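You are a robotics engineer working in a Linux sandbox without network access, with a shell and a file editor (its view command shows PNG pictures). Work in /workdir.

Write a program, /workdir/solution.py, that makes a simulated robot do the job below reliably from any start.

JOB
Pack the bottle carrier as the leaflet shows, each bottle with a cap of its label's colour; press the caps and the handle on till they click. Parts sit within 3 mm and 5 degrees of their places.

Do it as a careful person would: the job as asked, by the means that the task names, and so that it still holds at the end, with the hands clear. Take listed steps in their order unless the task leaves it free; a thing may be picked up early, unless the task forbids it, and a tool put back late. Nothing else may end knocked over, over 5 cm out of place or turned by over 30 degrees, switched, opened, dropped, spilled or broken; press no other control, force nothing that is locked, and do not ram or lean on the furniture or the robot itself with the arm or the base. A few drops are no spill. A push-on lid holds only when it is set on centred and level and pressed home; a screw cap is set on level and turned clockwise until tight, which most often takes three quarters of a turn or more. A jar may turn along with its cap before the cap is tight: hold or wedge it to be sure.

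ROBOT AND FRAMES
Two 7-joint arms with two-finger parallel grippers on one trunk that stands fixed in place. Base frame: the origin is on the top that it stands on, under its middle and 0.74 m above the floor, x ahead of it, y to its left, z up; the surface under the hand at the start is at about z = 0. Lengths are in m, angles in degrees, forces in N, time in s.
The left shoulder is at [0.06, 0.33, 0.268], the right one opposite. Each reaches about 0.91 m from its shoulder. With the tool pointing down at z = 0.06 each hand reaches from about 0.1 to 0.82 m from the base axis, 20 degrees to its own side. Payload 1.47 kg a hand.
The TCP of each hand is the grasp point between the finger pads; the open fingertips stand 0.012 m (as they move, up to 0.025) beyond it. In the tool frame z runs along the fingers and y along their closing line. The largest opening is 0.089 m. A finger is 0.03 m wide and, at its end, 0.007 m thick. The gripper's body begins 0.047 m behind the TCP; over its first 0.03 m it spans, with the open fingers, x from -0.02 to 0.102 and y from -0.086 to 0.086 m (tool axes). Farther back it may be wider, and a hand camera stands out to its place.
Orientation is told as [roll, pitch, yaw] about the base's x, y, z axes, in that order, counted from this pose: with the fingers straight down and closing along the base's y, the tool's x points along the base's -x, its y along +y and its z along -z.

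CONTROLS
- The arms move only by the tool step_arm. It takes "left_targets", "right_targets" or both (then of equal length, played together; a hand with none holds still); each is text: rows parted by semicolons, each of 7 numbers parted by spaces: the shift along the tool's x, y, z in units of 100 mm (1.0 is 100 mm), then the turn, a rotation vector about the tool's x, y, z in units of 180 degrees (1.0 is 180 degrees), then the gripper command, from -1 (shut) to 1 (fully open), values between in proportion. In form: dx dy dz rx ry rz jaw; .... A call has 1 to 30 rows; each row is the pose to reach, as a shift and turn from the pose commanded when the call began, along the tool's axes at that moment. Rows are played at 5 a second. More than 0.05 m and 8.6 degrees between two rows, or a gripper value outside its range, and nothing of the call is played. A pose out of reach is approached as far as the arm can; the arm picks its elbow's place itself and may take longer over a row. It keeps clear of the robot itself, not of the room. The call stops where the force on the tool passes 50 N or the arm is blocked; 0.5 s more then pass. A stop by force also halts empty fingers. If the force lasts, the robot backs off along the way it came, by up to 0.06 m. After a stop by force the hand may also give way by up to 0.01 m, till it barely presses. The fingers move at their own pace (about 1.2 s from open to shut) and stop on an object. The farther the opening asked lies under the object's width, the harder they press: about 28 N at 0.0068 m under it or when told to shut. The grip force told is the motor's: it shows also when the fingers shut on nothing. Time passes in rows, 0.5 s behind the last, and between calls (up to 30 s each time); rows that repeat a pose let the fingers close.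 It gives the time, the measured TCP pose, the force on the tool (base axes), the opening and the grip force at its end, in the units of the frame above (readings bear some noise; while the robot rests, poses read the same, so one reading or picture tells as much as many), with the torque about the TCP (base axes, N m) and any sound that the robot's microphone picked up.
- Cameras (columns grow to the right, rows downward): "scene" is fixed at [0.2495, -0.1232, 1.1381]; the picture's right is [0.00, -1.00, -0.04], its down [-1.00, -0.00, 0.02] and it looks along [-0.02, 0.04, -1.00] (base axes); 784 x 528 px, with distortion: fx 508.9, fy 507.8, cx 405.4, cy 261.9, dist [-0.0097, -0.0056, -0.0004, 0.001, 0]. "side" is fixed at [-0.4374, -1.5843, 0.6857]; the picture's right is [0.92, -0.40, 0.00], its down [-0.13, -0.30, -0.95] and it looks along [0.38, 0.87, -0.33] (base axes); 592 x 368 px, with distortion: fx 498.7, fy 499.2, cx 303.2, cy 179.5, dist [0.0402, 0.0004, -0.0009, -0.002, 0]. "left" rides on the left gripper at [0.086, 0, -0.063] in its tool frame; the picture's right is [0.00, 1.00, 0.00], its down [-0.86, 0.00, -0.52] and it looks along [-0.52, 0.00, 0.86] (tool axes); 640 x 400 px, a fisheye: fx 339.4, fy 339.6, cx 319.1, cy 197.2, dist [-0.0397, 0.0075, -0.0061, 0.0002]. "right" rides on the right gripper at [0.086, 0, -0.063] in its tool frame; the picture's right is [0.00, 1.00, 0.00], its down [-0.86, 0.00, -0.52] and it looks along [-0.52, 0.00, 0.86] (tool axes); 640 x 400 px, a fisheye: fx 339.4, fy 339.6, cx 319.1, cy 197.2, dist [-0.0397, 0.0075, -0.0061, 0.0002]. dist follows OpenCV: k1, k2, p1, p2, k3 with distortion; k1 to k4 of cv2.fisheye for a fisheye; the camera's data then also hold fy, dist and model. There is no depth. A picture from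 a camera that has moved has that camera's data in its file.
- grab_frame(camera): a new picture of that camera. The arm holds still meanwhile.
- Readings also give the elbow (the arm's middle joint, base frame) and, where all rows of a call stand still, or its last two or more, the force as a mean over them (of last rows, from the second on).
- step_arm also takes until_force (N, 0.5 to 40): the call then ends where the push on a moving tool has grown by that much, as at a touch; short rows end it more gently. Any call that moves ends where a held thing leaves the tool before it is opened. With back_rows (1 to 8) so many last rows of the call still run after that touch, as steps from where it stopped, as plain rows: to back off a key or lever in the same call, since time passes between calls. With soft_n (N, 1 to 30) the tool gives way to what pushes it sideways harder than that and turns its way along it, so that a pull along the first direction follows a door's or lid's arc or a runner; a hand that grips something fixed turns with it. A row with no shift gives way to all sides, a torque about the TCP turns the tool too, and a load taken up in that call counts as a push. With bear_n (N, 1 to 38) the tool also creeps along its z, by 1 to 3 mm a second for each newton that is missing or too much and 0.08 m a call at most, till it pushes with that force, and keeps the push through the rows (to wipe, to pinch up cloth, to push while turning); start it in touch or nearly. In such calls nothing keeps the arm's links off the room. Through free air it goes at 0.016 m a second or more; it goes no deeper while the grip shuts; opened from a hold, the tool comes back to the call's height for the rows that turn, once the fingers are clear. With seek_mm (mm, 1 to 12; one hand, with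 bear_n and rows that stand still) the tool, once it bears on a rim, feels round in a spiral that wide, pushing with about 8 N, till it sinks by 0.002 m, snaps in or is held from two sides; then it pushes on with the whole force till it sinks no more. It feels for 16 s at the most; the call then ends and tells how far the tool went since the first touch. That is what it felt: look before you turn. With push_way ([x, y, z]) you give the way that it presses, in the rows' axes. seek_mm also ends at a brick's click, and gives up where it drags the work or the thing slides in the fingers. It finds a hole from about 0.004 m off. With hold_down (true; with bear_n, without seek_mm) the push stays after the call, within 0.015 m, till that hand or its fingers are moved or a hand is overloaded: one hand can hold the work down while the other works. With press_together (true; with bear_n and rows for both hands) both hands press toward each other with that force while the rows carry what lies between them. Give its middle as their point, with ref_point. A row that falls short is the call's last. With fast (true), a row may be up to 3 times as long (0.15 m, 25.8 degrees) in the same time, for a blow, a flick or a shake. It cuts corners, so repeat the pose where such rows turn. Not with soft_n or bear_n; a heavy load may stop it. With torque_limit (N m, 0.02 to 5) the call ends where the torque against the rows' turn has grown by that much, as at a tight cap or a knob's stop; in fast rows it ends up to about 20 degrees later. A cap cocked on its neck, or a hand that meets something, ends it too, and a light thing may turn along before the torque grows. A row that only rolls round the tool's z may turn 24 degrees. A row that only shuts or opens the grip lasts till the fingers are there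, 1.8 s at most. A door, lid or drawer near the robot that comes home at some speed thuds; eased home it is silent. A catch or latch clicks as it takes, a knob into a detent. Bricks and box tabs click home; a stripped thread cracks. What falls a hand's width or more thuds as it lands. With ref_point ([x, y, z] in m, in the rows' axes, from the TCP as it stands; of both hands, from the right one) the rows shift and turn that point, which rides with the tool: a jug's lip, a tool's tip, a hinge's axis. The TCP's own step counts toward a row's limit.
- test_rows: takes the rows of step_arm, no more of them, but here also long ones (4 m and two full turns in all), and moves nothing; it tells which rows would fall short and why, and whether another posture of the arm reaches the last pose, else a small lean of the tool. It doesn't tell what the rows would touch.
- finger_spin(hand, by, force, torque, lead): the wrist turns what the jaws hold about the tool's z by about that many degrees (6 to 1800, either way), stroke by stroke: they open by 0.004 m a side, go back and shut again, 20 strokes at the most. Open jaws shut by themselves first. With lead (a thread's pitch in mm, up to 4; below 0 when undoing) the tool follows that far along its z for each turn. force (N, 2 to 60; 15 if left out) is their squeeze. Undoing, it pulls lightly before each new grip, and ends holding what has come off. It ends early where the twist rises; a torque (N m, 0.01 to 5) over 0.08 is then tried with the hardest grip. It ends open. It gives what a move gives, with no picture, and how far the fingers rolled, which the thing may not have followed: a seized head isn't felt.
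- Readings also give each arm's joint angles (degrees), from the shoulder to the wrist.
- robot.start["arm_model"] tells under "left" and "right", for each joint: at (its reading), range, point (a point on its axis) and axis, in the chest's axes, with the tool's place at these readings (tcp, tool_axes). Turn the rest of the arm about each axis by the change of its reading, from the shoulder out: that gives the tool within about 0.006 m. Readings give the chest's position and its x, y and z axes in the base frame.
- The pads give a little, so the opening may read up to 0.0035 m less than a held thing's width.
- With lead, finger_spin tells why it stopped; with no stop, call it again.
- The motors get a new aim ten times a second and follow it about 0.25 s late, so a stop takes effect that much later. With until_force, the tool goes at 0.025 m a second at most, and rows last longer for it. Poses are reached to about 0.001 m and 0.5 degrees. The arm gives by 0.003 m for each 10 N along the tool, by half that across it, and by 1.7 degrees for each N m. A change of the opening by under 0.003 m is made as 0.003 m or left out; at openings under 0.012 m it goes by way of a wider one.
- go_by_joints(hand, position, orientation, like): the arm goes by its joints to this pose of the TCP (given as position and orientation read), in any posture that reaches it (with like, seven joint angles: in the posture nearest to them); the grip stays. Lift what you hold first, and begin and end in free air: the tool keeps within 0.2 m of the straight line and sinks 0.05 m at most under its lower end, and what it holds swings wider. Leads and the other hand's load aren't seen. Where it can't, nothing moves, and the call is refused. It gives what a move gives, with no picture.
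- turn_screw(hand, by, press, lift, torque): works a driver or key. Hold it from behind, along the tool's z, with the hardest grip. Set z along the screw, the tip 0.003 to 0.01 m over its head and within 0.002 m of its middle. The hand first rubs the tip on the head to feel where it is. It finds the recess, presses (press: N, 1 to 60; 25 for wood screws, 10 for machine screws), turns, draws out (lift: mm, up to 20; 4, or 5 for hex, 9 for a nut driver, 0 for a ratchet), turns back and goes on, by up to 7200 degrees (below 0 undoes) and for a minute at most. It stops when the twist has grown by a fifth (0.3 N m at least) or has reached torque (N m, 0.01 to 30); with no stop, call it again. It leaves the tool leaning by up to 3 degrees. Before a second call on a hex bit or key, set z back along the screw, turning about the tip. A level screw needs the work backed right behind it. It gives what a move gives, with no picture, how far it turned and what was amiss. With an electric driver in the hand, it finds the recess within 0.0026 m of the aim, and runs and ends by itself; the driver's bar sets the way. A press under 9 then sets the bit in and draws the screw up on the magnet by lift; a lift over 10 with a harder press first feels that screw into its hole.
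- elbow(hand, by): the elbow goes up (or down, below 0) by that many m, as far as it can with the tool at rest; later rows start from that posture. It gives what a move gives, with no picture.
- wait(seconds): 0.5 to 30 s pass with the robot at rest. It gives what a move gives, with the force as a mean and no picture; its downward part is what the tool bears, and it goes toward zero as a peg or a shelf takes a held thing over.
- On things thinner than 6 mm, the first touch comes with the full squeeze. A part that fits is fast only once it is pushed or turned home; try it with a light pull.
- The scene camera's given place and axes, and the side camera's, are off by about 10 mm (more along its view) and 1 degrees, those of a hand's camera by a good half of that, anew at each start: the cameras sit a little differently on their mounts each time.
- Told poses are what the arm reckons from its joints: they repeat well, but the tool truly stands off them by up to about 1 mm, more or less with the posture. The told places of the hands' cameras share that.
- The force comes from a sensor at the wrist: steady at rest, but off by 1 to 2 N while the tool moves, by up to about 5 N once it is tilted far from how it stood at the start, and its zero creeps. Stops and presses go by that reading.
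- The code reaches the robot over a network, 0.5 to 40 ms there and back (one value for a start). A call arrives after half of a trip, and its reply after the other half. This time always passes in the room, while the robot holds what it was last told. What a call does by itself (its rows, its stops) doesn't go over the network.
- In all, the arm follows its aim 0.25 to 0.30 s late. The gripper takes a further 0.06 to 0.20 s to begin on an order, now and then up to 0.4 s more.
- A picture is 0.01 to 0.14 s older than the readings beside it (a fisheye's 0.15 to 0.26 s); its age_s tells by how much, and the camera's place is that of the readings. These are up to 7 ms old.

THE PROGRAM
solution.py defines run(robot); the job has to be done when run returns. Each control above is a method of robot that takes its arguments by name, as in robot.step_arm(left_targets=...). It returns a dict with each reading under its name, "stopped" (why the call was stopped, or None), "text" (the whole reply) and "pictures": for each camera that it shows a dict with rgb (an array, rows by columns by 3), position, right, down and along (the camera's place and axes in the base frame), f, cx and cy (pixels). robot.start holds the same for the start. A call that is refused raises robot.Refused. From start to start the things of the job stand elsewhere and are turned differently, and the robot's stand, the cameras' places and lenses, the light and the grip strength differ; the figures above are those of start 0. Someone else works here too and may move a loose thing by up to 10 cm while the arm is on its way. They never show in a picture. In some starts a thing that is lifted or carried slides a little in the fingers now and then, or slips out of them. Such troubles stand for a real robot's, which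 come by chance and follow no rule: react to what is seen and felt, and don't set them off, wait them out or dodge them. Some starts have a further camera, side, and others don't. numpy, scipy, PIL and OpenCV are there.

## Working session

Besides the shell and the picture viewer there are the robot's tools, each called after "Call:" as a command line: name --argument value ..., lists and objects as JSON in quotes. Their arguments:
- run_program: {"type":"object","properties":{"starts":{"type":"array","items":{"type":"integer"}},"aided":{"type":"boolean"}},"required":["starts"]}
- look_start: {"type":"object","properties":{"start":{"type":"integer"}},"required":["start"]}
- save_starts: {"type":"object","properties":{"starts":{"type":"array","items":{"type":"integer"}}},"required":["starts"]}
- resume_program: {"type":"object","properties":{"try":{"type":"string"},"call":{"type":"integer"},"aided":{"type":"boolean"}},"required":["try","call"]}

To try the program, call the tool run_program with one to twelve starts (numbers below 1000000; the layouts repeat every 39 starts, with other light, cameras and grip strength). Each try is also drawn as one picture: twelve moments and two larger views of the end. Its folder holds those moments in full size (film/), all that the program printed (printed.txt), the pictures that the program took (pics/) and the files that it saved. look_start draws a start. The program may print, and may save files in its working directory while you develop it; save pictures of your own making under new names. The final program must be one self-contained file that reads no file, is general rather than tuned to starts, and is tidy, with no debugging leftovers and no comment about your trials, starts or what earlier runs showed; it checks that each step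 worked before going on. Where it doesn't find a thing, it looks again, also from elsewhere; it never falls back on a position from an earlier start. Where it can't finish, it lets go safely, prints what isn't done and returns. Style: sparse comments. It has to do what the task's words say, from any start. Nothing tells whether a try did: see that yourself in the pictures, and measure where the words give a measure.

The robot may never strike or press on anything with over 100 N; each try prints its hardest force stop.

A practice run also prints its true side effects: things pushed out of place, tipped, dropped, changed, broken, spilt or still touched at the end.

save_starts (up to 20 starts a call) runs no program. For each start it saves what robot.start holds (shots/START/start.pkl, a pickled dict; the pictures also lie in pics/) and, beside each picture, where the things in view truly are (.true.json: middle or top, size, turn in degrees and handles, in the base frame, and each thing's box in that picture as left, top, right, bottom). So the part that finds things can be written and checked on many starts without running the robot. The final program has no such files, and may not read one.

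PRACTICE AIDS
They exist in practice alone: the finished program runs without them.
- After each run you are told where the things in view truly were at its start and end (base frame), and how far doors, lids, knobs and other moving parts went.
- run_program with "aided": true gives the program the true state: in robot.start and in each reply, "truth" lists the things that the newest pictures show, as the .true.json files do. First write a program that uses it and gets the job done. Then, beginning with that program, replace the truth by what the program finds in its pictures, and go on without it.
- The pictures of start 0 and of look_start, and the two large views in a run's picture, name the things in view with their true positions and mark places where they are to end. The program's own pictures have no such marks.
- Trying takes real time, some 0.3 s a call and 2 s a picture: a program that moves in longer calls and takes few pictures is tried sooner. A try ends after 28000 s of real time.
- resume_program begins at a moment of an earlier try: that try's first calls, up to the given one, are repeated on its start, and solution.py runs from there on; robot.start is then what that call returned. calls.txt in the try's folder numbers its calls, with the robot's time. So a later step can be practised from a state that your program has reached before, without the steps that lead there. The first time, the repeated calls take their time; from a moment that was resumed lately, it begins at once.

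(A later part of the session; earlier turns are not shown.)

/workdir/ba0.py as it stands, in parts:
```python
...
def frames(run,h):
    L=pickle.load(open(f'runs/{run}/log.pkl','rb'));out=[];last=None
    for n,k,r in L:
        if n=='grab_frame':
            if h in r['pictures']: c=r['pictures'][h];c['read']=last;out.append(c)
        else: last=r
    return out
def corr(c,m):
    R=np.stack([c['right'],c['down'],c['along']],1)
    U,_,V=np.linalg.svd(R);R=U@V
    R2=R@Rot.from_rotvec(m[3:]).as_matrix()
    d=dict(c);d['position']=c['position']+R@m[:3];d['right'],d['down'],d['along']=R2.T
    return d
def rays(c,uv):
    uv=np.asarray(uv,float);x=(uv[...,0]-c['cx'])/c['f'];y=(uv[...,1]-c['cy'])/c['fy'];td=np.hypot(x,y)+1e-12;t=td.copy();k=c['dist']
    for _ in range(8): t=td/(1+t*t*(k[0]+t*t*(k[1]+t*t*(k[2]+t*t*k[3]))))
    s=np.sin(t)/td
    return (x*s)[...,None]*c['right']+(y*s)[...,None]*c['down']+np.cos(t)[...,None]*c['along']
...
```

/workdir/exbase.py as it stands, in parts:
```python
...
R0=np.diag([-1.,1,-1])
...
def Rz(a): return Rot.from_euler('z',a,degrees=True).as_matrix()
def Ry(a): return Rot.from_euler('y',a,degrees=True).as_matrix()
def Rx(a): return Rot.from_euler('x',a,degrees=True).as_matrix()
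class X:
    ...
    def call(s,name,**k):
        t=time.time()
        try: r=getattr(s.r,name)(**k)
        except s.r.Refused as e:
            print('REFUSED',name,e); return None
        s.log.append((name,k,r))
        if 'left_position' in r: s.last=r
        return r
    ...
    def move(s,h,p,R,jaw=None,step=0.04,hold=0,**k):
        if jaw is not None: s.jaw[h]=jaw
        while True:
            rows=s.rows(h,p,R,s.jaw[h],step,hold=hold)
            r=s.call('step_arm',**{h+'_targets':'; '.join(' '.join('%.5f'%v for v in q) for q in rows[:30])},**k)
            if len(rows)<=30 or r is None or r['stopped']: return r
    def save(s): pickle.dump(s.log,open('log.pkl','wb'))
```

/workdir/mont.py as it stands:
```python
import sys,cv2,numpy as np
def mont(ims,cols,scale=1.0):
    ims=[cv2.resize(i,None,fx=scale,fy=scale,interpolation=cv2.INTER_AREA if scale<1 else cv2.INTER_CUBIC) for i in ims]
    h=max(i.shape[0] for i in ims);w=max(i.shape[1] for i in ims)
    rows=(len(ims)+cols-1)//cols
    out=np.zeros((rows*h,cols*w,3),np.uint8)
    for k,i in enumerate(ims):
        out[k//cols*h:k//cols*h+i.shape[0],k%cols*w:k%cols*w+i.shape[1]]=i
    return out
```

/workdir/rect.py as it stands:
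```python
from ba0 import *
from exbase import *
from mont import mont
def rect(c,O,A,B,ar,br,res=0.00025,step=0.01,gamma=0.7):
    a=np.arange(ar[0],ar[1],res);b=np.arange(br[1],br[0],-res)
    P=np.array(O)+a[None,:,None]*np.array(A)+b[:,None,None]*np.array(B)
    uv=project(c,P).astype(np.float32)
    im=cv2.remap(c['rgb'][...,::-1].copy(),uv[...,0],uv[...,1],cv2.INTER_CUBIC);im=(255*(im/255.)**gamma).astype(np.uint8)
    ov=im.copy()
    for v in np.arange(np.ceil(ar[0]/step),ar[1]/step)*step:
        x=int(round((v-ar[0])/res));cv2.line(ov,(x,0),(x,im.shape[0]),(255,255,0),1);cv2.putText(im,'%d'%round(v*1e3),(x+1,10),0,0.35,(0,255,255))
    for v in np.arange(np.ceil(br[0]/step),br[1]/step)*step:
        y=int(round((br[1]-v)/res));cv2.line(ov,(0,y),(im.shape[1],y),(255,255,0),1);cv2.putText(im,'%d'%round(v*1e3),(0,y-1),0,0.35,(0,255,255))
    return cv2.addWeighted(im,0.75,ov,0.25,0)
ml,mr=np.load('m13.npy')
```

```bash
cd /workdir; cat runs/005*/printed.txt
```

```text
move [-0.7  0.   0.5] [-0.  -0.2 -0.1] 3.9
wait [ 0.  -0.2  0.1] [0. 0. 0.]
wait [ 0.  -0.2  0.1] [0. 0. 0.]
hold [ 0.  -0.2  0.1] [0. 0. 0.]
 corr [ 0.  -0.2  0.1] [0. 0. 0.] cmd-true [ 0.  -0.4  0.2] [0. 0. 0.]
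 corr [0.5 0.7 0.4] [ 0.   0.  -0.1] cmd-true [0.5 0.3 0.6] [ 0.   0.  -0.1]
 corr [ 0.  -0.3  0.3] [0. 0. 0.] cmd-true [ 0.5 -0.   0.9] [ 0.   0.  -0.1]
 corr [-0.8  0.1 -0.8] [0. 0. 0.] cmd-true [-0.3  0.1  0.1] [ 0.   0.  -0.1]
 corr [ 0.  -0.5  0.2] [0. 0. 0.] cmd-true [-0.3 -0.4  0.3] [ 0.   0.  -0.1]
 down [ 0.2 -0.4  0.6] [0. 0. 0.] [0.1, 0.0, 0.6]
 down [ 0.5 -0.1  0.1] [ 0.   0.  -0.1] [0.1, 0.1, 0.5]
 down [ 0.4 -0.4  0.5] [ 0.   0.  -0.1] [0.0, 0.0, 0.2]
 down [0.7 0.  0.5] [0. 0. 0.] [0.1, 0.2, 0.6]
 side [0.5 0.  0.6] [0. 0. 0.]
 side [0.2 0.  0.6] [0. 0. 0.]
 side [-0.1  0.   0.6] [0. 0. 0.]
 side [ 0.5 -0.3  0.7] [0. 0. 0.]
move [0.3 0.3 0.3] [-0.08 -0.06 -0.  ] 25.4
wait [-0.3  0.1  0.8] [ 0.13 -0.15  0.  ]
wait [-0.2  0.1  0.8] [ 0.13 -0.15 -0.1 ]
hold [-0.2  0.1  0.8] [ 0.13 -0.15 -0.1 ]
 corr [ 0.7 -0.2 -0.6] [ 0.06 -0.08 -0.1 ] cmd-true [ 0.5 -0.1  0.2] [ 0.19 -0.23 -0.2 ]
 corr [-0.1  0.1  0.5] [-0.24  0.45 -0.1 ] cmd-true [0.4 0.  0.7] [-0.05  0.22 -0.3 ]
 corr [-0.2  0.1 -0.4] [ 0.13 -0.15  0.4 ] cmd-true [0.2 0.1 0.3] [0.08 0.07 0.1 ]
 corr [-0.3 -0.1  0.3] [ 0.13 -0.15 -0.1 ] cmd-true [-0.1  0.   0.6] [ 0.21 -0.09 -0.  ]
 corr [-0.3  0.   0.3] [ 0.13 -0.15 -0.1 ] cmd-true [-0.4  0.   0.9] [ 0.34 -0.24 -0.1 ]
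 down [-0.2  0.   0.4] [ 0.13 -0.15 -0.1 ] [0.0, 0.2, 0.0]
 down [ 0.   0.1 -0.3] [-0.42  0.04 -0.1 ] [0.0, 0.2, 0.3]
 down [0.1 0.2 0.4] [-0.42  0.04 -0.1 ] [0.2, 0.0, 0.6]
 down [ 0.3  0.3 -0.3] [-0.42  0.04 -0.1 ] [-0.2, -0.2, 0.5]
 side [-0.   0.4 -0.1] [-0.36 -0.04 -0.1 ]
 side [-0.3  0.4 -0.1] [-0.36 -0.04 -0.1 ]
 side [ 0.4  0.1 -0.2] [-0.36 -0.04 -0.1 ]
 side [-0.   0.1 -0.2] [-0.36 -0.04 -0.1 ]
move [-0.2  0.   0.8] [ 0.21 -0.24 -0.1 ] 47.6
wait [-0.1  0.2  0.6] [ 0.12 -0.19  0.1 ]
wait [-0.1  0.2  0.6] [ 0.12 -0.19  0.1 ]
hold [-0.1  0.2  0.6] [ 0.12 -0.19  0.1 ]
 corr [-0.2  0.  -0.4] [-0.2   0.46  0.1 ] cmd-true [-0.3  0.2  0.2] [-0.07  0.27  0.2 ]
 corr [-0.3  0.2  0.6] [ 0.12 -0.19 -0.4 ] cmd-true [-0.6  0.4  0.8] [ 0.05  0.09 -0.2 ]
 corr [ 0.7 -0.3 -0.5] [ 0.12 -0.19  0.1 ] cmd-true [0.1 0.1 0.3] [ 0.17 -0.1  -0.1 ]
 corr [-0.4  0.2  0.4] [-0.36 -0.02  0.1 ] cmd-true [-0.3  0.3  0.7] [-0.19 -0.12  0.  ]
 corr [-0.2  0.4 -0.6] [0.29 0.3  0.1 ] cmd-true [-0.5  0.7  0.1] [0.1  0.17 0.1 ]
 down [-0.1 -0.6 -0.1] [0.29 0.3  0.1 ] [0.2, 0.0, 0.2]
 down [ 0.5 -0.8  0. ] [0.29 0.3  0.1 ] [-0.2, 0.0, 0.2]
 down [ 0.  -0.7 -0.2] [0.29 0.3  0.1 ] [-0.5, 0.0, 0.7]
 down [ 0.6 -0.5 -0.1] [0.29 0.3  0.1 ] [0.4, 0.0, 0.7]
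 side [ 0.3 -0.4  0.1] [0.29 0.3  0.1 ]
 side [-0.  -0.4  0.1] [0.29 0.3  0.1 ]
 side [-0.3 -0.4  0.1] [0.29 0.3  0.1 ]
 side [ 0.5 -0.6  0.2] [0.29 0.3  0.1 ]
move [-0.5 -0.3  0.1] [ 0.26  0.25 -0.  ] 69.2
wait [-0.5 -0.3  0.1] [ 0.18  0.13 -0.  ]
wait [-0.5 -0.3  0.1] [ 0.18  0.13 -0.  ]
hold [-0.5 -0.3  0.1] [ 0.18  0.13 -0.  ]
 corr [-0.5 -0.2  0.1] [-0.48 -0.19 -0.  ] cmd-true [-1.  -0.5  0.2] [-0.3  -0.05 -0.  ]
 corr [ 0.8  0.4 -0.1] [ 0.18  0.13 -0.  ] cmd-true [-0.2 -0.1  0.1] [-0.12  0.08 -0.  ]
 corr [-0.4 -0.3  0. ] [ 0.18  0.13 -0.  ] cmd-true [-0.6 -0.4  0.1] [ 0.06  0.21 -0.  ]
 corr [-0.5 -0.3  0. ] [ 0.05 -0.3  -0.1 ] cmd-true [-1.1 -0.7  0.1] [ 0.12 -0.08 -0.1 ]
 corr [0.7 0.7 0.9] [ 0.18  0.13 -0.  ] cmd-true [-0.4  0.   1. ] [ 0.29  0.05 -0.1 ]
 down [0.9 0.  0.5] [ 0.18  0.13 -0.1 ] [-0.1, 0.0, 0.5]
 down [ 0.8  0.8 -0.3] [ 0.16  0.23 -0.  ] [0.3, 0.0, 0.5]
 down [1.1 0.2 0. ] [ 0.18  0.13 -0.  ] [0.0, 0.0, 0.1]
 down [0.3 0.1 0.4] [ 0.18  0.13 -0.  ] [-0.1, 0.0, 0.7]
 side [-0.   0.1  0.6] [ 0.18  0.13 -0.  ]
 side [0.7 0.2 0.5] [ 0.18  0.13 -0.  ]
 side [0.4 0.2 0.5] [ 0.18  0.13 -0.  ]
 side [0.1 0.2 0.5] [ 0.18  0.13 -0.  ]
real 48.66324591636658 sim 89.0 70
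right hand would fall short: row 3 (row 3: the arm would meet the robot's body; short by 0.69 m and 0.0 degrees; another posture of the arm reaches the last pose) 0.4453926086425781
time: 92.7
left_position: [0.2998, 0.3496, 0.3496]
left_orientation: [0.0, 0.0, 0.0]
left_wrist_force: [0.2, -0.2, 0.0]
left_wrist_torque: [0.02, 0.05, 0.01]
left_finger_gap: 0.0887
left_finger_force: 0.0
left_joint angles: [38.9, -53.4, -23.8, 133.4, -19.1, 97.1, -158.3]
left_elbow: [-0.088, 0.4762, 0.481]
right_position: [0.3001, -0.0993, 0.3]
right_orientation: [0.2, -0.1, -119.8]
right_wrist_force: [-0.1, 0.1, 0.1]
right_wrist_torque: [-0.01, 0.0, -0.02]
right_finger_gap: 0.0887
right_finger_force: 0.2
right_joint angles: [-42.4, -66.2, 50.0, 127.2, 45.8, 102.8, -63.9]
right_elbow: [-0.1009, -0.129, 0.417]
chest position: [-0.0001, -0.0001, 0.2679]
chest axes: [[1.0, 0.0, 0.0], [0.0, 1.0, 0.0], [0.0, 0.0, 1.0]]
1.3885586261749268
8.673652172088623
```

```bash
cd /workdir; python3 -c "
from rect import *
F=frames('003_start13','right')
R=Rz(-97);O=np.array([0.279,-0.111,0])
m=np.zeros(6)
ims=[rect(corr(F[0],m),O+[0,0,0.075],R[:,0],R[:,1],(-0.1,0.1),(-0.07,0.07),0.00025),
rect(corr(F[4],m),O+[0,0,0.166],R[:,0],R[:,1],(-0.1,0.1),(-0.07,0.07),0.00025),
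rect(corr(F[1],m),O+R[:,1]*0.0465,R[:,0],[0,0,1],(-0.1,0.1),(-0.02,0.12),0.00025),
rect(corr(F[8],m),[0.456,-0.262,0],Rz(-83)[:,0],[0,0,1],(-0.1,0.1),(-0.02,0.12),0.00025)]
cv2.imwrite('v/a.png',mont(ims,2))
"
```

```text
(no output)
```

View /workdir/v/a.png

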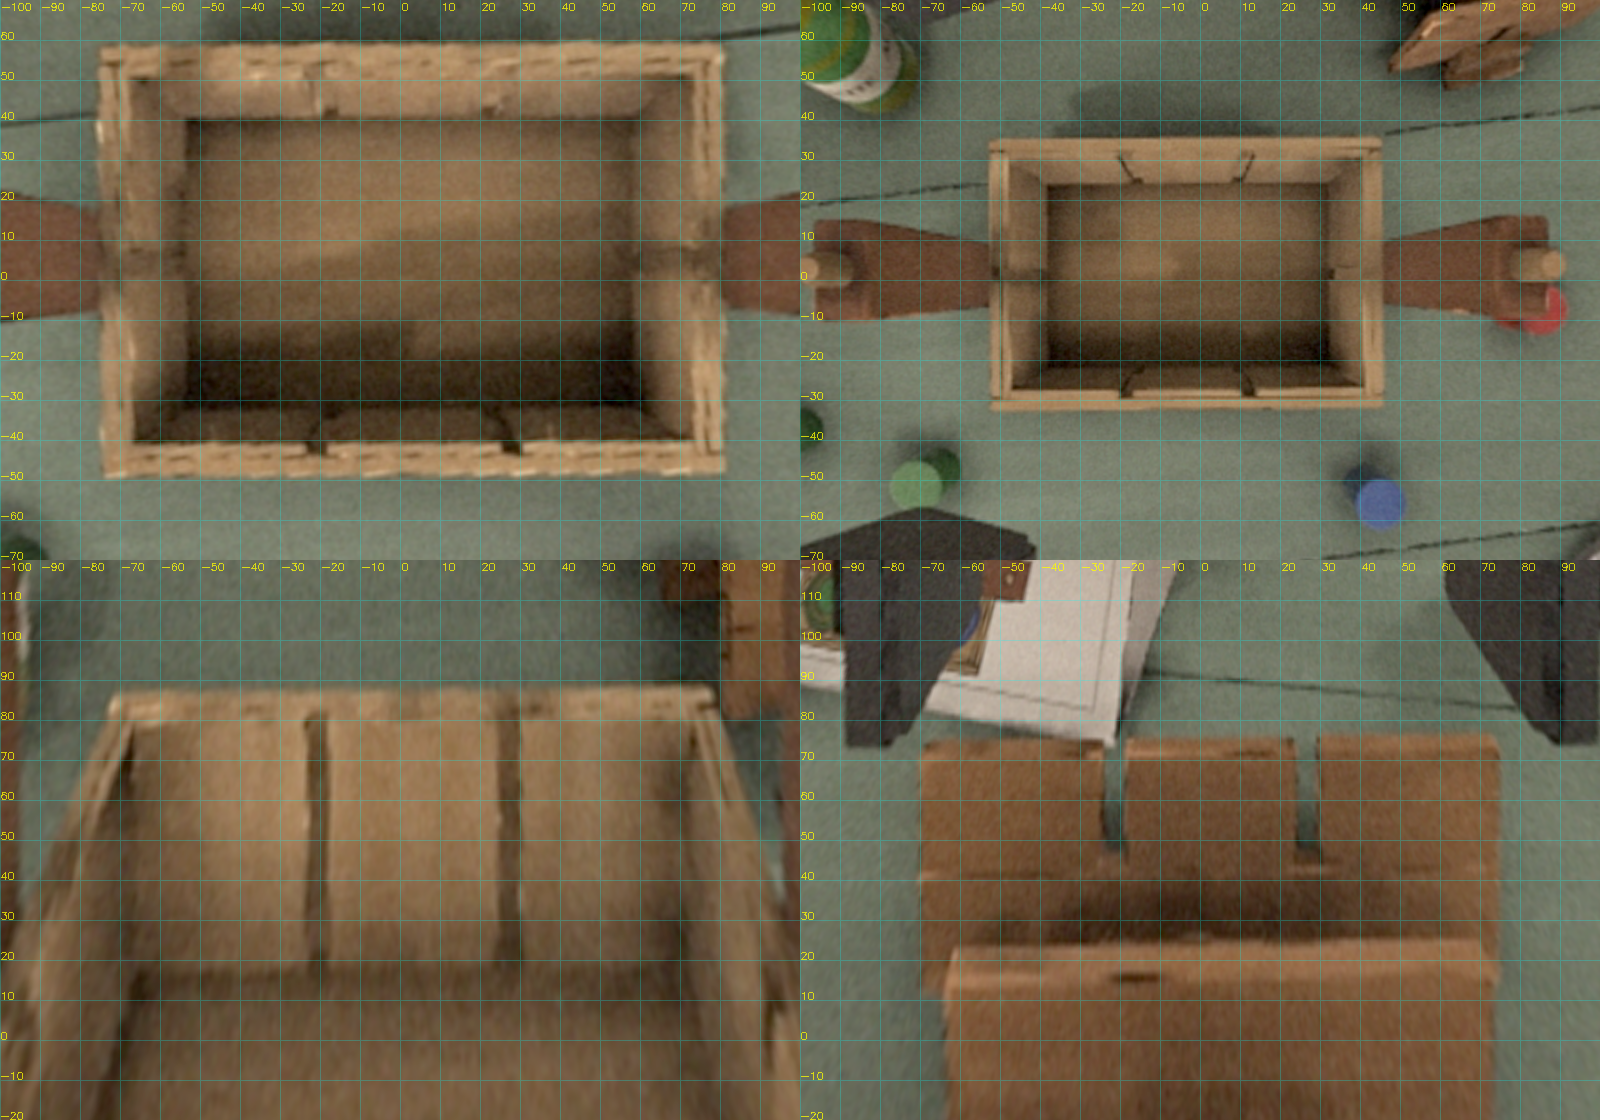

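```bash
cd /workdir; mkdir -p src; cat > src/a_geom.py <<'E'
"""Packs the bottle carrier: dividers, bottles, caps and handle, in the leaflet's order."""
import itertools

import cv2
import numpy as np
from scipy.spatial.transform import Rotation

HANDS = ("left", "right")
DOWN = np.diag([-1.0, 1.0, -1.0])
EX, EY, EZ = np.eye(3)


# ---------------------------------------------------------------- poses

def unit(v):
    return v / (np.linalg.norm(v, axis=-1, keepdims=True) + 1e-12)


def pose(p=(0, 0, 0), R=None):
    T = np.eye(4)
    T[:3, 3] = p
    if R is not None:
        T[:3, :3] = R
    return T


def shift(x=0.0, y=0.0, z=0.0):
    return pose((x, y, z))


def turn(axis, degrees):
    return pose(R=Rotation.from_rotvec(np.radians(degrees) * np.asarray(axis)).as_matrix())


def planar(x, y, yaw=0.0, z=0.0):
    return shift(x, y, z) @ turn(EZ, yaw)


def inv(T):
    return pose(-T[:3, :3].T @ T[:3, 3], T[:3, :3].T)


def apply(T, P):
    return np.asarray(P, float) @ T[:3, :3].T + T[:3, 3]


def to_vec(T):
    return np.r_[T[:3, 3], Rotation.from_matrix(T[:3, :3]).as_rotvec()]


def from_vec(v):
    return pose(v[:3], Rotation.from_rotvec(v[3:]).as_matrix())


def yaw_of(T):
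    return np.degrees(np.arctan2(T[1, 0], T[0, 0]))


def apart(A, B):
    """Distance in m and angle in degrees between two poses."""
    v = to_vec(inv(A) @ B)
    return np.linalg.norm(v[:3]), np.degrees(np.linalg.norm(v[3:]))


def blend(A, B, s):
    return A @ from_vec(s * to_vec(inv(A) @ B))


def read_pose(reply, hand):
    R = Rotation.from_euler("xyz", reply[hand + "_orientation"], degrees=True).as_matrix()
    return pose(reply[hand + "_position"], R @ DOWN)


# ---------------------------------------------------------------- solids

class Box:
    def __init__(self, x, y, z, skin, bevel=0.0):
        lo, hi = np.sort([x, y, z], axis=1).T
        self.mid, self.half = (lo + hi) / 2, (hi - lo) / 2
        self.skin, self.bevel = skin, bevel

    def depth(self, eye, rays):
        """How far along each ray it is hit."""
        k = 1 / np.where(np.abs(rays) < 1e-9, 1e-9, rays)
        mid, half = (self.mid - eye) * k, np.abs(self.half * k)
        near, far = (mid - half).max(-1), (mid + half).min(-1)
        return np.where((near < far) & (near > 0), near, np.inf)

    def distance(self, P):
        d = np.abs(P - self.mid) - self.half
        return np.linalg.norm(np.maximum(d, 0), axis=-1) + np.minimum(d.max(-1), 0)

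    def outline(self, eye, step):
        """Points of the silhouette, with its tangents and outward normals."""
        out, core, rel = [], self.half - self.bevel, eye - self.mid
        for a, b, c in ((0, 1, 2), (1, 2, 0), (2, 0, 1)):
            for sb, sc in itertools.product((-1, 1), repeat=2):
                if (sb * rel[b] > core[b]) == (sc * rel[c] > core[c]):
                    continue
                n = max(1, int(2 * core[a] / step))
                P = np.zeros((n, 3))
                P[:, a] = (np.arange(n) + 0.5 - n / 2) * 2 * core[a] / n
                P[:, b], P[:, c] = sb * core[b], sc * core[c]
                T = np.tile(np.eye(3)[a], (n, 1))
                N = unit(np.cross(T, P - rel))
                N *= np.sign(sb * N[:, b] + sc * N[:, c])[:, None]
                out.append(np.stack([self.mid + P + self.bevel * N, T, N]))
        return np.concatenate(out, 1) if out else np.zeros((3, 0, 3))


class Rod:
    """An upright cylinder."""

    def __init__(self, r, z, skin, bevel=0.0, x=0.0):
        self.mid = np.array([x, 0, (z[0] + z[1]) / 2])
        self.half = np.array([r, r, abs(z[1] - z[0]) / 2])
        self.skin, self.bevel = skin, bevel

    def depth(self, eye, rays):
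        e = eye - self.mid
        a = (rays[..., :2] ** 2).sum(-1) + 1e-12
        b = rays[..., :2] @ e[:2] / a
        disc = b * b - (e[:2] @ e[:2] - self.half[0] ** 2) / a
        root = np.sqrt(np.maximum(disc, 0))
        k = 1 / np.where(np.abs(rays[..., 2]) < 1e-9, 1e-9, rays[..., 2])
        near = np.maximum(-b - root, -e[2] * k - np.abs(self.half[2] * k))
        far = np.minimum(-b + root, -e[2] * k + np.abs(self.half[2] * k))
        return np.where((disc > 0) & (near < far) & (near > 0), near, np.inf)

    def distance(self, P):
        Q = P - self.mid
        side = np.hypot(Q[..., 0], Q[..., 1]) - self.half[0]
        end = np.abs(Q[..., 2]) - self.half[2]
        return np.hypot(np.maximum(side, 0), np.maximum(end, 0)) + np.minimum(np.maximum(side, end), 0)

    def outline(self, eye, step):
        r, h, rel = self.half[0] - self.bevel, self.half[2] - self.bevel, eye - self.mid
        a = np.linspace(0, 2 * np.pi, max(12, int(2 * np.pi * r / step)), endpoint=False)
        out_way = np.stack([np.cos(a), np.sin(a), 0 * a], 1)
        rows = []
        for s in (-1, 1):
            U = out_way[(out_way @ rel > r) != (s * rel[2] > h)]
            rows.append((r * U + s * h * EZ, np.cross(EZ, U), U + s * EZ))
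        away = np.hypot(rel[0], rel[1])
        if away > r:
            n = max(1, int(2 * h / step))
            for s in (-1, 1):
                b = np.arctan2(rel[1], rel[0]) + s * np.arccos(r / away)
                U = np.tile([np.cos(b), np.sin(b), 0], (n, 1))
                rows.append((r * U + np.outer((np.arange(n) + 0.5 - n / 2) * 2 * h / n, EZ), U * 0 + EZ, U))
        P, T, U = (np.concatenate(v) for v in zip(*rows))
        N = unit(np.cross(T, P - rel))
        N *= np.sign((N * U).sum(1))[:, None]
        return np.stack([self.mid + P + self.bevel * N, T, N])


class Ring(Rod):
    """A round mark on a level face."""

    def __init__(self, r, z, skin, x=0.0):
        super().__init__(r, (z, z + 1e-5), skin, 0.0, x)

    def outline(self, eye, step):
        a = np.linspace(0, 2 * np.pi, max(16, int(2 * np.pi * self.half[0] / step)), endpoint=False)
        U = np.stack([np.cos(a), np.sin(a), 0 * a], 1)
        P, T = self.mid + self.half[0] * U, np.cross(EZ, U)
        N = unit(np.cross(T, P - eye))
        return np.stack([P, T, N * np.sign((N * U).sum(1))[:, None]])
E
cat > ex4.py <<'E'
def run(robot):
    x=X(robot); h='right'
    x.move('left',[0.3,0.35,0.35],R0)
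    pc,Rc=x.pose(h)
    def cmd(p,R,hold=0,step=0.04,jaw=1):
        nonlocal pc,Rc
        d=Rc.T@(p-pc); w=Rot.from_matrix(Rc.T@R).as_rotvec()
        n=int(max(1,np.ceil(np.linalg.norm(d)/step),np.ceil(np.degrees(np.linalg.norm(w))/8)))
        out=[list(d*10*i/n)+list(w/np.pi*i/n)+[jaw] for i in range(1,n+1)]
        out+=[out[-1]]*hold
        r=x.call('step_arm',right_targets='; '.join(' '.join('%.6f'%v for v in q) for q in out)); pc,Rc=p,R
        r['cmd']=(p,R)
    def snap(): x.call('grab_frame',camera=h)
    cmd(np.array([0.35,-0.25,0.33]),R0)
    p=np.array([0.3,-0.114,0.16]);R=Rz(-7)@R0@Ry(21.2)
    cmd(p,R);snap();x.call('wait',seconds=0.5);snap();x.call('wait',seconds=1);snap()
    for k in range(5): p=p+[0.0003,0,0];cmd(p,R,1);snap()
    for k in range(3): p=p-[0.0003,0,0];cmd(p,R,1);snap()
    for k in range(3): p=p+[0,0.0003,0];cmd(p,R,1);snap()
    for k in range(3): R=Rz(0.15)@R;cmd(p,R,1);snap()
    for k in range(3): R=Rx(0.15)@R;cmd(p,R,1);snap()
    for k in range(3): p=p+[0,0,0.02];cmd(p,R,2);snap()
    for a,t in [(-7,0),(30,10),(60,25),(83,31),(-50,25),(-97,31),(-97,15)]:
        R=Rz(a)@R0@Ry(t);p=np.array([0.279,-0.111,0.08])-0.23*(R@[-0.518,0,0.855])-R@[0.086,0,-0.063]
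        cmd(p,R,2);snap()
    x.save()
E
cat exbase.py ex4.py > solution.py
```

```text
(no output)
```

Call:
run_program --starts '[13]'

```text
start 13: the program ran to its end; ended at 47 s after 62 calls; force stops 0; side effects: none; picture: runs/006_start13/film.png
truly, at the start (base frame, m): wooden bottle carrier middle [0.279, -0.111, 0.089], turned -97.0 degrees; long divider middle [0.456, -0.262, 0.038], turned -83.0 degrees; short divider middle [0.377, -0.272, 0.038], turned -83.0 degrees; short divider middle [0.416, -0.267, 0.038], turned -83.0 degrees; oil bottle middle [0.402, 0.033, 0.063], turned 147.0 degrees; oil bottle middle [0.365, 0.121, 0.063], turned -161.0 degrees; vinegar bottle middle [0.262, 0.224, 0.063], turned -3.0 degrees; vinegar bottle middle [0.267, 0.151, 0.063], turned -83.0 degrees; must bottle middle [0.165, 0.319, 0.063], turned -21.0 degrees; must bottle middle [0.236, 0.382, 0.063], turned -105.0 degrees; green bottle cap middle [0.196, 0.029, 0.014], turned -19.0 degrees; green bottle cap middle [0.225, 0.096, 0.014], turned -103.0 degrees; red bottle cap middle [0.088, -0.191, 0.014], turned -109.0 degrees; red bottle cap middle [0.242, -0.277, 0.014], turned -89.0 degrees; blue bottle cap middle [0.217, -0.44, 0.014], turned 51.0 degrees; blue bottle cap middle [0.159, -0.189, 0.014], turned 106.0 degrees
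truly, at the end (base frame, m): wooden bottle carrier middle [0.279, -0.111, 0.089], turned -97.0 degrees; long divider middle [0.456, -0.262, 0.038], turned -83.0 degrees; short divider middle [0.377, -0.272, 0.038], turned -83.0 degrees; short divider middle [0.416, -0.267, 0.038], turned -83.0 degrees; oil bottle middle [0.402, 0.033, 0.063], turned 147.0 degrees; oil bottle middle [0.365, 0.121, 0.063], turned -161.0 degrees; vinegar bottle middle [0.262, 0.224, 0.063], turned -3.0 degrees; vinegar bottle middle [0.267, 0.151, 0.063], turned -83.0 degrees; must bottle middle [0.165, 0.319, 0.063], turned -21.0 degrees; must bottle middle [0.236, 0.382, 0.063], turned -105.0 degrees; green bottle cap middle [0.196, 0.029, 0.014], turned -19.0 degrees; green bottle cap middle [0.225, 0.096, 0.014], turned -103.0 degrees; red bottle cap middle [0.088, -0.191, 0.014], turned -109.0 degrees; red bottle cap middle [0.242, -0.277, 0.014], turned -89.0 degrees; blue bottle cap middle [0.217, -0.44, 0.014], turned 51.0 degrees; blue bottle cap middle [0.159, -0.189, 0.014], turned 106.0 degrees
```

```bash
cd /workdir; cat > src/b_vision.py <<'E'


# ---------------------------------------------------------------- cameras

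LENS = pose((0.0859, 0.0, -0.0638), np.array([[0, -0.8557, -0.5175], [1, 0, 0], [0, -0.5175, 0.8557]]))


class Guess:
    """A pose that is being estimated, with what is known about it beforehand."""

    def __init__(self, T, spread):
        self.T = T.copy()
        self.expect(spread)

    def expect(self, spread):
        """Spread in m and degrees along the pose's own axes; zero fixes an axis."""
        s = np.r_[spread[:3], np.radians(spread[3:])]
        self.prior, self.info = self.T.copy(), np.diag(1 / np.maximum(s, 1e-7) ** 2)


class Shot:
    """One picture. Its camera stands at base @ error @ lens @ mount."""

    def __init__(self, pic, mount, hand=None, gap=0.0):
        self.rgb = np.asarray(pic["rgb"], np.float32)[..., :3]
        self.f = np.array([pic["f"], pic.get("fy", pic["f"])])
        self.c = np.array([pic["cx"], pic["cy"]])
        self.k = np.r_[np.asarray(pic.get("dist", []), float), np.zeros(5)][:5]
        self.fisheye = pic.get("model") == "fisheye"
        u, _, v = np.linalg.svd(np.stack([pic["right"], pic["down"], pic["along"]], 1))
        self.hand, self.gap, self.mount = hand, gap, mount
        self.lens = LENS if hand else np.eye(4)
        self.base = pose(pic["position"], u @ v) @ inv(self.lens)
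        self.error = Guess(np.eye(4), (0.0005,) * 3 + (0.1,) * 3 if hand else (0,) * 6)
        self.size = np.array(self.rgb.shape[1::-1])

    @property
    def tool(self):
        return self.base @ self.error.T

    @property
    def camera(self):
        return self.tool @ self.lens @ self.mount.T

    def pixel(self, X):
        """Pixels of points given in the camera's frame."""
        k = self.k
        if self.fisheye:
            r = np.hypot(X[..., 0], X[..., 1]) + 1e-12
            t = np.minimum(np.arctan2(r, X[..., 2]), 1.45)
            q = t * t
            m = X[..., :2] * (t * (1 + q * (k[0] + q * (k[1] + q * (k[2] + q * k[3])))) / r)[..., None]
        else:
            m = X[..., :2] / np.maximum(X[..., 2:], 1e-3)
            q = np.minimum((m * m).sum(-1, keepdims=True), 2.0)
            m = m * (1 + q * (k[0] + q * (k[1] + q * k[4])) + 2 * (m @ k[[3, 2]])[..., None]) + q * k[[3, 2]]
        return m * self.f + self.c

    def project(self, P):
        return self.pixel(apply(inv(self.camera), P))

    def rays(self, uv):
        """Directions of pixels in the base frame."""
        m = (np.asarray(uv, float) - self.c) / self.f
        d = np.linalg.norm(m, axis=-1, keepdims=True) + 1e-12
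        t, k = d.copy(), self.k
        for _ in range(6):
            q = t * t
            t = d / (1 + q * (k[0] + q * (k[1] + (q * (k[2] + q * k[3]) if self.fisheye else 0))))
        t = t if self.fisheye else np.arctan(t)
        return np.concatenate([m / d * np.sin(t), np.cos(t)], -1) @ self.camera[:3, :3].T

    def on_plane(self, uv, z):
        d, eye = self.rays(uv), self.camera[:3, 3]
        return eye + d * (z - eye[2]) / np.minimum(d[..., 2:], -1e-3)

    def inside(self, uv, margin=0):
        ok = ((uv > margin) & (uv < self.size - 1 - margin)).all(-1)
        return ok & (np.linalg.norm((uv - self.c) / self.f, axis=-1) < 1.0) if self.fisheye else ok


def sample(image, uv):
    """Bilinear samples at uv of any shape."""
    flat = uv.reshape(-1, 2).astype(np.float32)
    n = len(flat)
    flat = np.r_[flat, np.zeros((-n % 1024 + 1024 * (n == 0), 2), np.float32)].reshape(-1, 1024, 2)
    out = cv2.remap(image, flat, None, cv2.INTER_LINEAR, borderMode=cv2.BORDER_REPLICATE)
    return out.reshape((-1,) + image.shape[2:])[:n].reshape(uv.shape[:-1] + image.shape[2:])
E
cat > dev.py <<'E'
import glob,pickle,sys,time
exec(''.join(open(f).read() for f in sorted(glob.glob('/workdir/src/[a-y]_*.py'))))
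from mont import mont
def load(run,h,mount=None):
    L=pickle.load(open(glob.glob(f'/workdir/runs/{run}*/log.pkl')[0],'rb'));out=[];last=None;cmd=None
    mount=mount or Guess(np.eye(4),(0.006,)*3+(0.6,)*3)
    for n,k,r in L:
        if n=='grab_frame':
            if h in r['pictures']:
                s=Shot(r['pictures'][h],mount,h if h in HANDS else None,last.get(h+'_finger_gap',0));s.read=last;s.cmd=cmd;out.append(s)
        else:
            last=r
            if 'cmd' in r: cmd=pose(*r['cmd'])
    return out
def bgr(s,sc=1,gamma=0.75):
    im=(255*(s.rgb[...,::-1]/255)**gamma).astype(np.uint8)
    return cv2.resize(im,None,fx=sc,fy=sc,interpolation=cv2.INTER_CUBIC) if sc!=1 else im.copy()
def dots(im,uv,sc,col):
    for u in uv:
        if np.all(abs(u)<5000): cv2.circle(im,tuple(np.round(((u+0.5)*sc-0.5)*16).astype(int)),12,col,-1,cv2.LINE_AA,4)
E
cat > t1.py <<'E'
from dev import *
from scipy.optimize import least_squares
def model(q):
    L,W,H,PW,PH,PT,pr,ph,bv=q
    out=[Box((-L,L),(-W,W),(0,H),'pine',0.0005)]
    for s in (-1,1): out+=[Box((s*L,s*PT),(-PW,PW),(0,PH),'oak',bv),Rod(pr,(PH,ph),'pine',0.0008,x=s*0.086)]
    return out
q0=np.array([0.079,0.0545,0.072,0.013,0.166,0.093,0.004,0.178,0.0007])
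def measure(s,T,parts,reach):
    eye=apply(inv(T),s.camera[:3,3]);C=inv(s.camera)@T
    ch=s.rgb@np.array([1,-0.85,0],np.float32)
    out=[]
    for i,p in enumerate(parts):
        P,Tn,N=p.outline(eye,0.002)
        d=np.linalg.norm(P-eye,axis=1,keepdims=True)
        ok=P[:,2]>0.012
        for o in parts: ok&=~np.isfinite(o.depth(eye,unit(P+N*d*0.008-eye)))
        uv=s.pixel(apply(C,P));t=unit(s.pixel(apply(C,P+Tn*1e-4))-uv);n=t[:,::-1]*[1,-1]
        n*=np.sign(((s.pixel(apply(C,P+N*1e-4))-uv)*n).sum(1))[:,None]
        ok&=s.inside(uv,8)
        k=np.arange(-reach-3,reach+3.01,0.5)
        prof=sum(sample(ch,uv[:,None]+k[None,:,None]*n[:,None]+a*t[:,None]) for a in (-1,0,1))/3
        g=-cv2.filter2D(prof,-1,np.array([[-1,-2,-3,-2,0,2,3,2,1]],np.float32)/8)
        j=g[:,5:-5].argmax(1)+5;r=np.arange(len(j));a,b,c=g[r,j-1],g[r,j],g[r,j+1]
        off=k[j]+0.25*np.clip((a-c)/np.minimum(a-2*b+c,-1e-6),-2,2);ok&=b>12
        out.append((ok,uv+off[:,None]*n,n,P,Tn))
    return out
def resid(s,T,parts,M):
    eye=apply(inv(T),s.camera[:3,3]);C=inv(s.camera)@T;o=[]
    for p,(ok,q,n,P0,T0) in zip(parts,M):
        if not ok.any(): continue
        P,Tn,_=p.outline(eye,0.002)
        if not len(P): o.append(np.zeros(ok.sum()));continue
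        j=(((P0[ok,None]-P[None])**2).sum(-1)+1e-5*(1-abs(T0[ok]@Tn.T))).argmin(1)
        uv=s.pixel(apply(C,P[j]));t=unit(s.pixel(apply(C,P[j]+Tn[j]*1e-4))-uv);m=t[:,::-1]*[1,-1];m*=np.sign((m*n[ok]).sum(1))[:,None]
        o.append(((uv-q[ok])*m).sum(1))
    return np.concatenate(o)
if __name__=='__main__':
    S=load('006','right');mount=S[0].mount
    U=[S[2],S[22]]+S[23:]+load('003','right',mount)[:7]
    T0=planar(0.279,-0.111,-97)
    free=[2,3,4,6,7,8,0]
    def setx(x):
        mount.T=from_vec(x[:6]);q=q0.copy();q[free]+=x[9:9+len(free)];return T0@planar(x[6],x[7],np.degrees(x[8])),model(q),q
    x=np.zeros(9+len(free))
    for reach,fs in [(14,4),(10,3),(6,1.5),(4,0.8),(3,0.6)]:
        T,parts,q=setx(x);M=[measure(s,T,parts,reach) for s in U]
        def f(y):
            T,parts,q=setx(y);return np.concatenate([resid(s,T,parts,m) for s,m in zip(U,M)]+[y[9:]/(0.0002 if reach>6 else 0.003)])
        x=least_squares(f,x,loss='cauchy',f_scale=fs,x_scale=0.001,diff_step=None,max_nfev=8).x
        r=f(x);print(len(r),np.median(abs(r)).round(3),(x[:3]*1e3).round(2),np.degrees(x[3:6]).round(2),(x[6:9]*1e3).round(2),(setx(x)[2]*1e3).round(2))
    T,parts,q=setx(x);pickle.dump((mount.T,T,q),open('t1.pkl','wb'))
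    ims=[]
    for s in [U[0],U[3],U[5],U[7]]:
        im=bgr(s,1.5)
        for ok,qq,n,P,_ in measure(s,T,parts,3): dots(im,s.project(apply(T,P[ok])),1.5,(0,0,255));dots(im,qq[ok],1.5,(255,255,0))
        ims.append(im)
    cv2.imwrite('v/a.png',mont(ims,2))
E
time python3 t1.py
```

```text
6530 0.307 [ 3.63 -2.8   0.21] [0.55 0.02 0.1 ] [ 0.04 -0.68  5.16] [ 78.93  54.5   71.93  12.84 165.63  93.     3.79 176.11   1.67]
6795 0.29 [ 3.73 -2.82  0.17] [ 0.53 -0.01  0.2 ] [ 0.08 -0.66  3.5 ] [ 78.94  54.5   72.01  12.84 165.68  93.     3.74 177.72   1.58]
6776 0.287 [ 3.79 -2.87  0.3 ] [ 0.52 -0.03  0.26] [ 0.08 -0.65  2.66] [ 78.92  54.5   71.93  12.85 165.39  93.     3.8  177.51   1.65]
6764 0.287 [ 3.81 -2.87  0.33] [ 0.52 -0.03  0.26] [ 0.09 -0.65  2.78] [ 78.91  54.5   71.93  12.87 165.39  93.     3.8  177.43   1.71]
6730 0.289 [ 3.83 -2.87  0.33] [ 0.52 -0.04  0.26] [ 0.09 -0.65  2.83] [ 78.91  54.5   71.93  12.88 165.41  93.     3.8  177.39   1.73]
real	0m29.086s
user	0m31.273s
sys	0m0.220s
```

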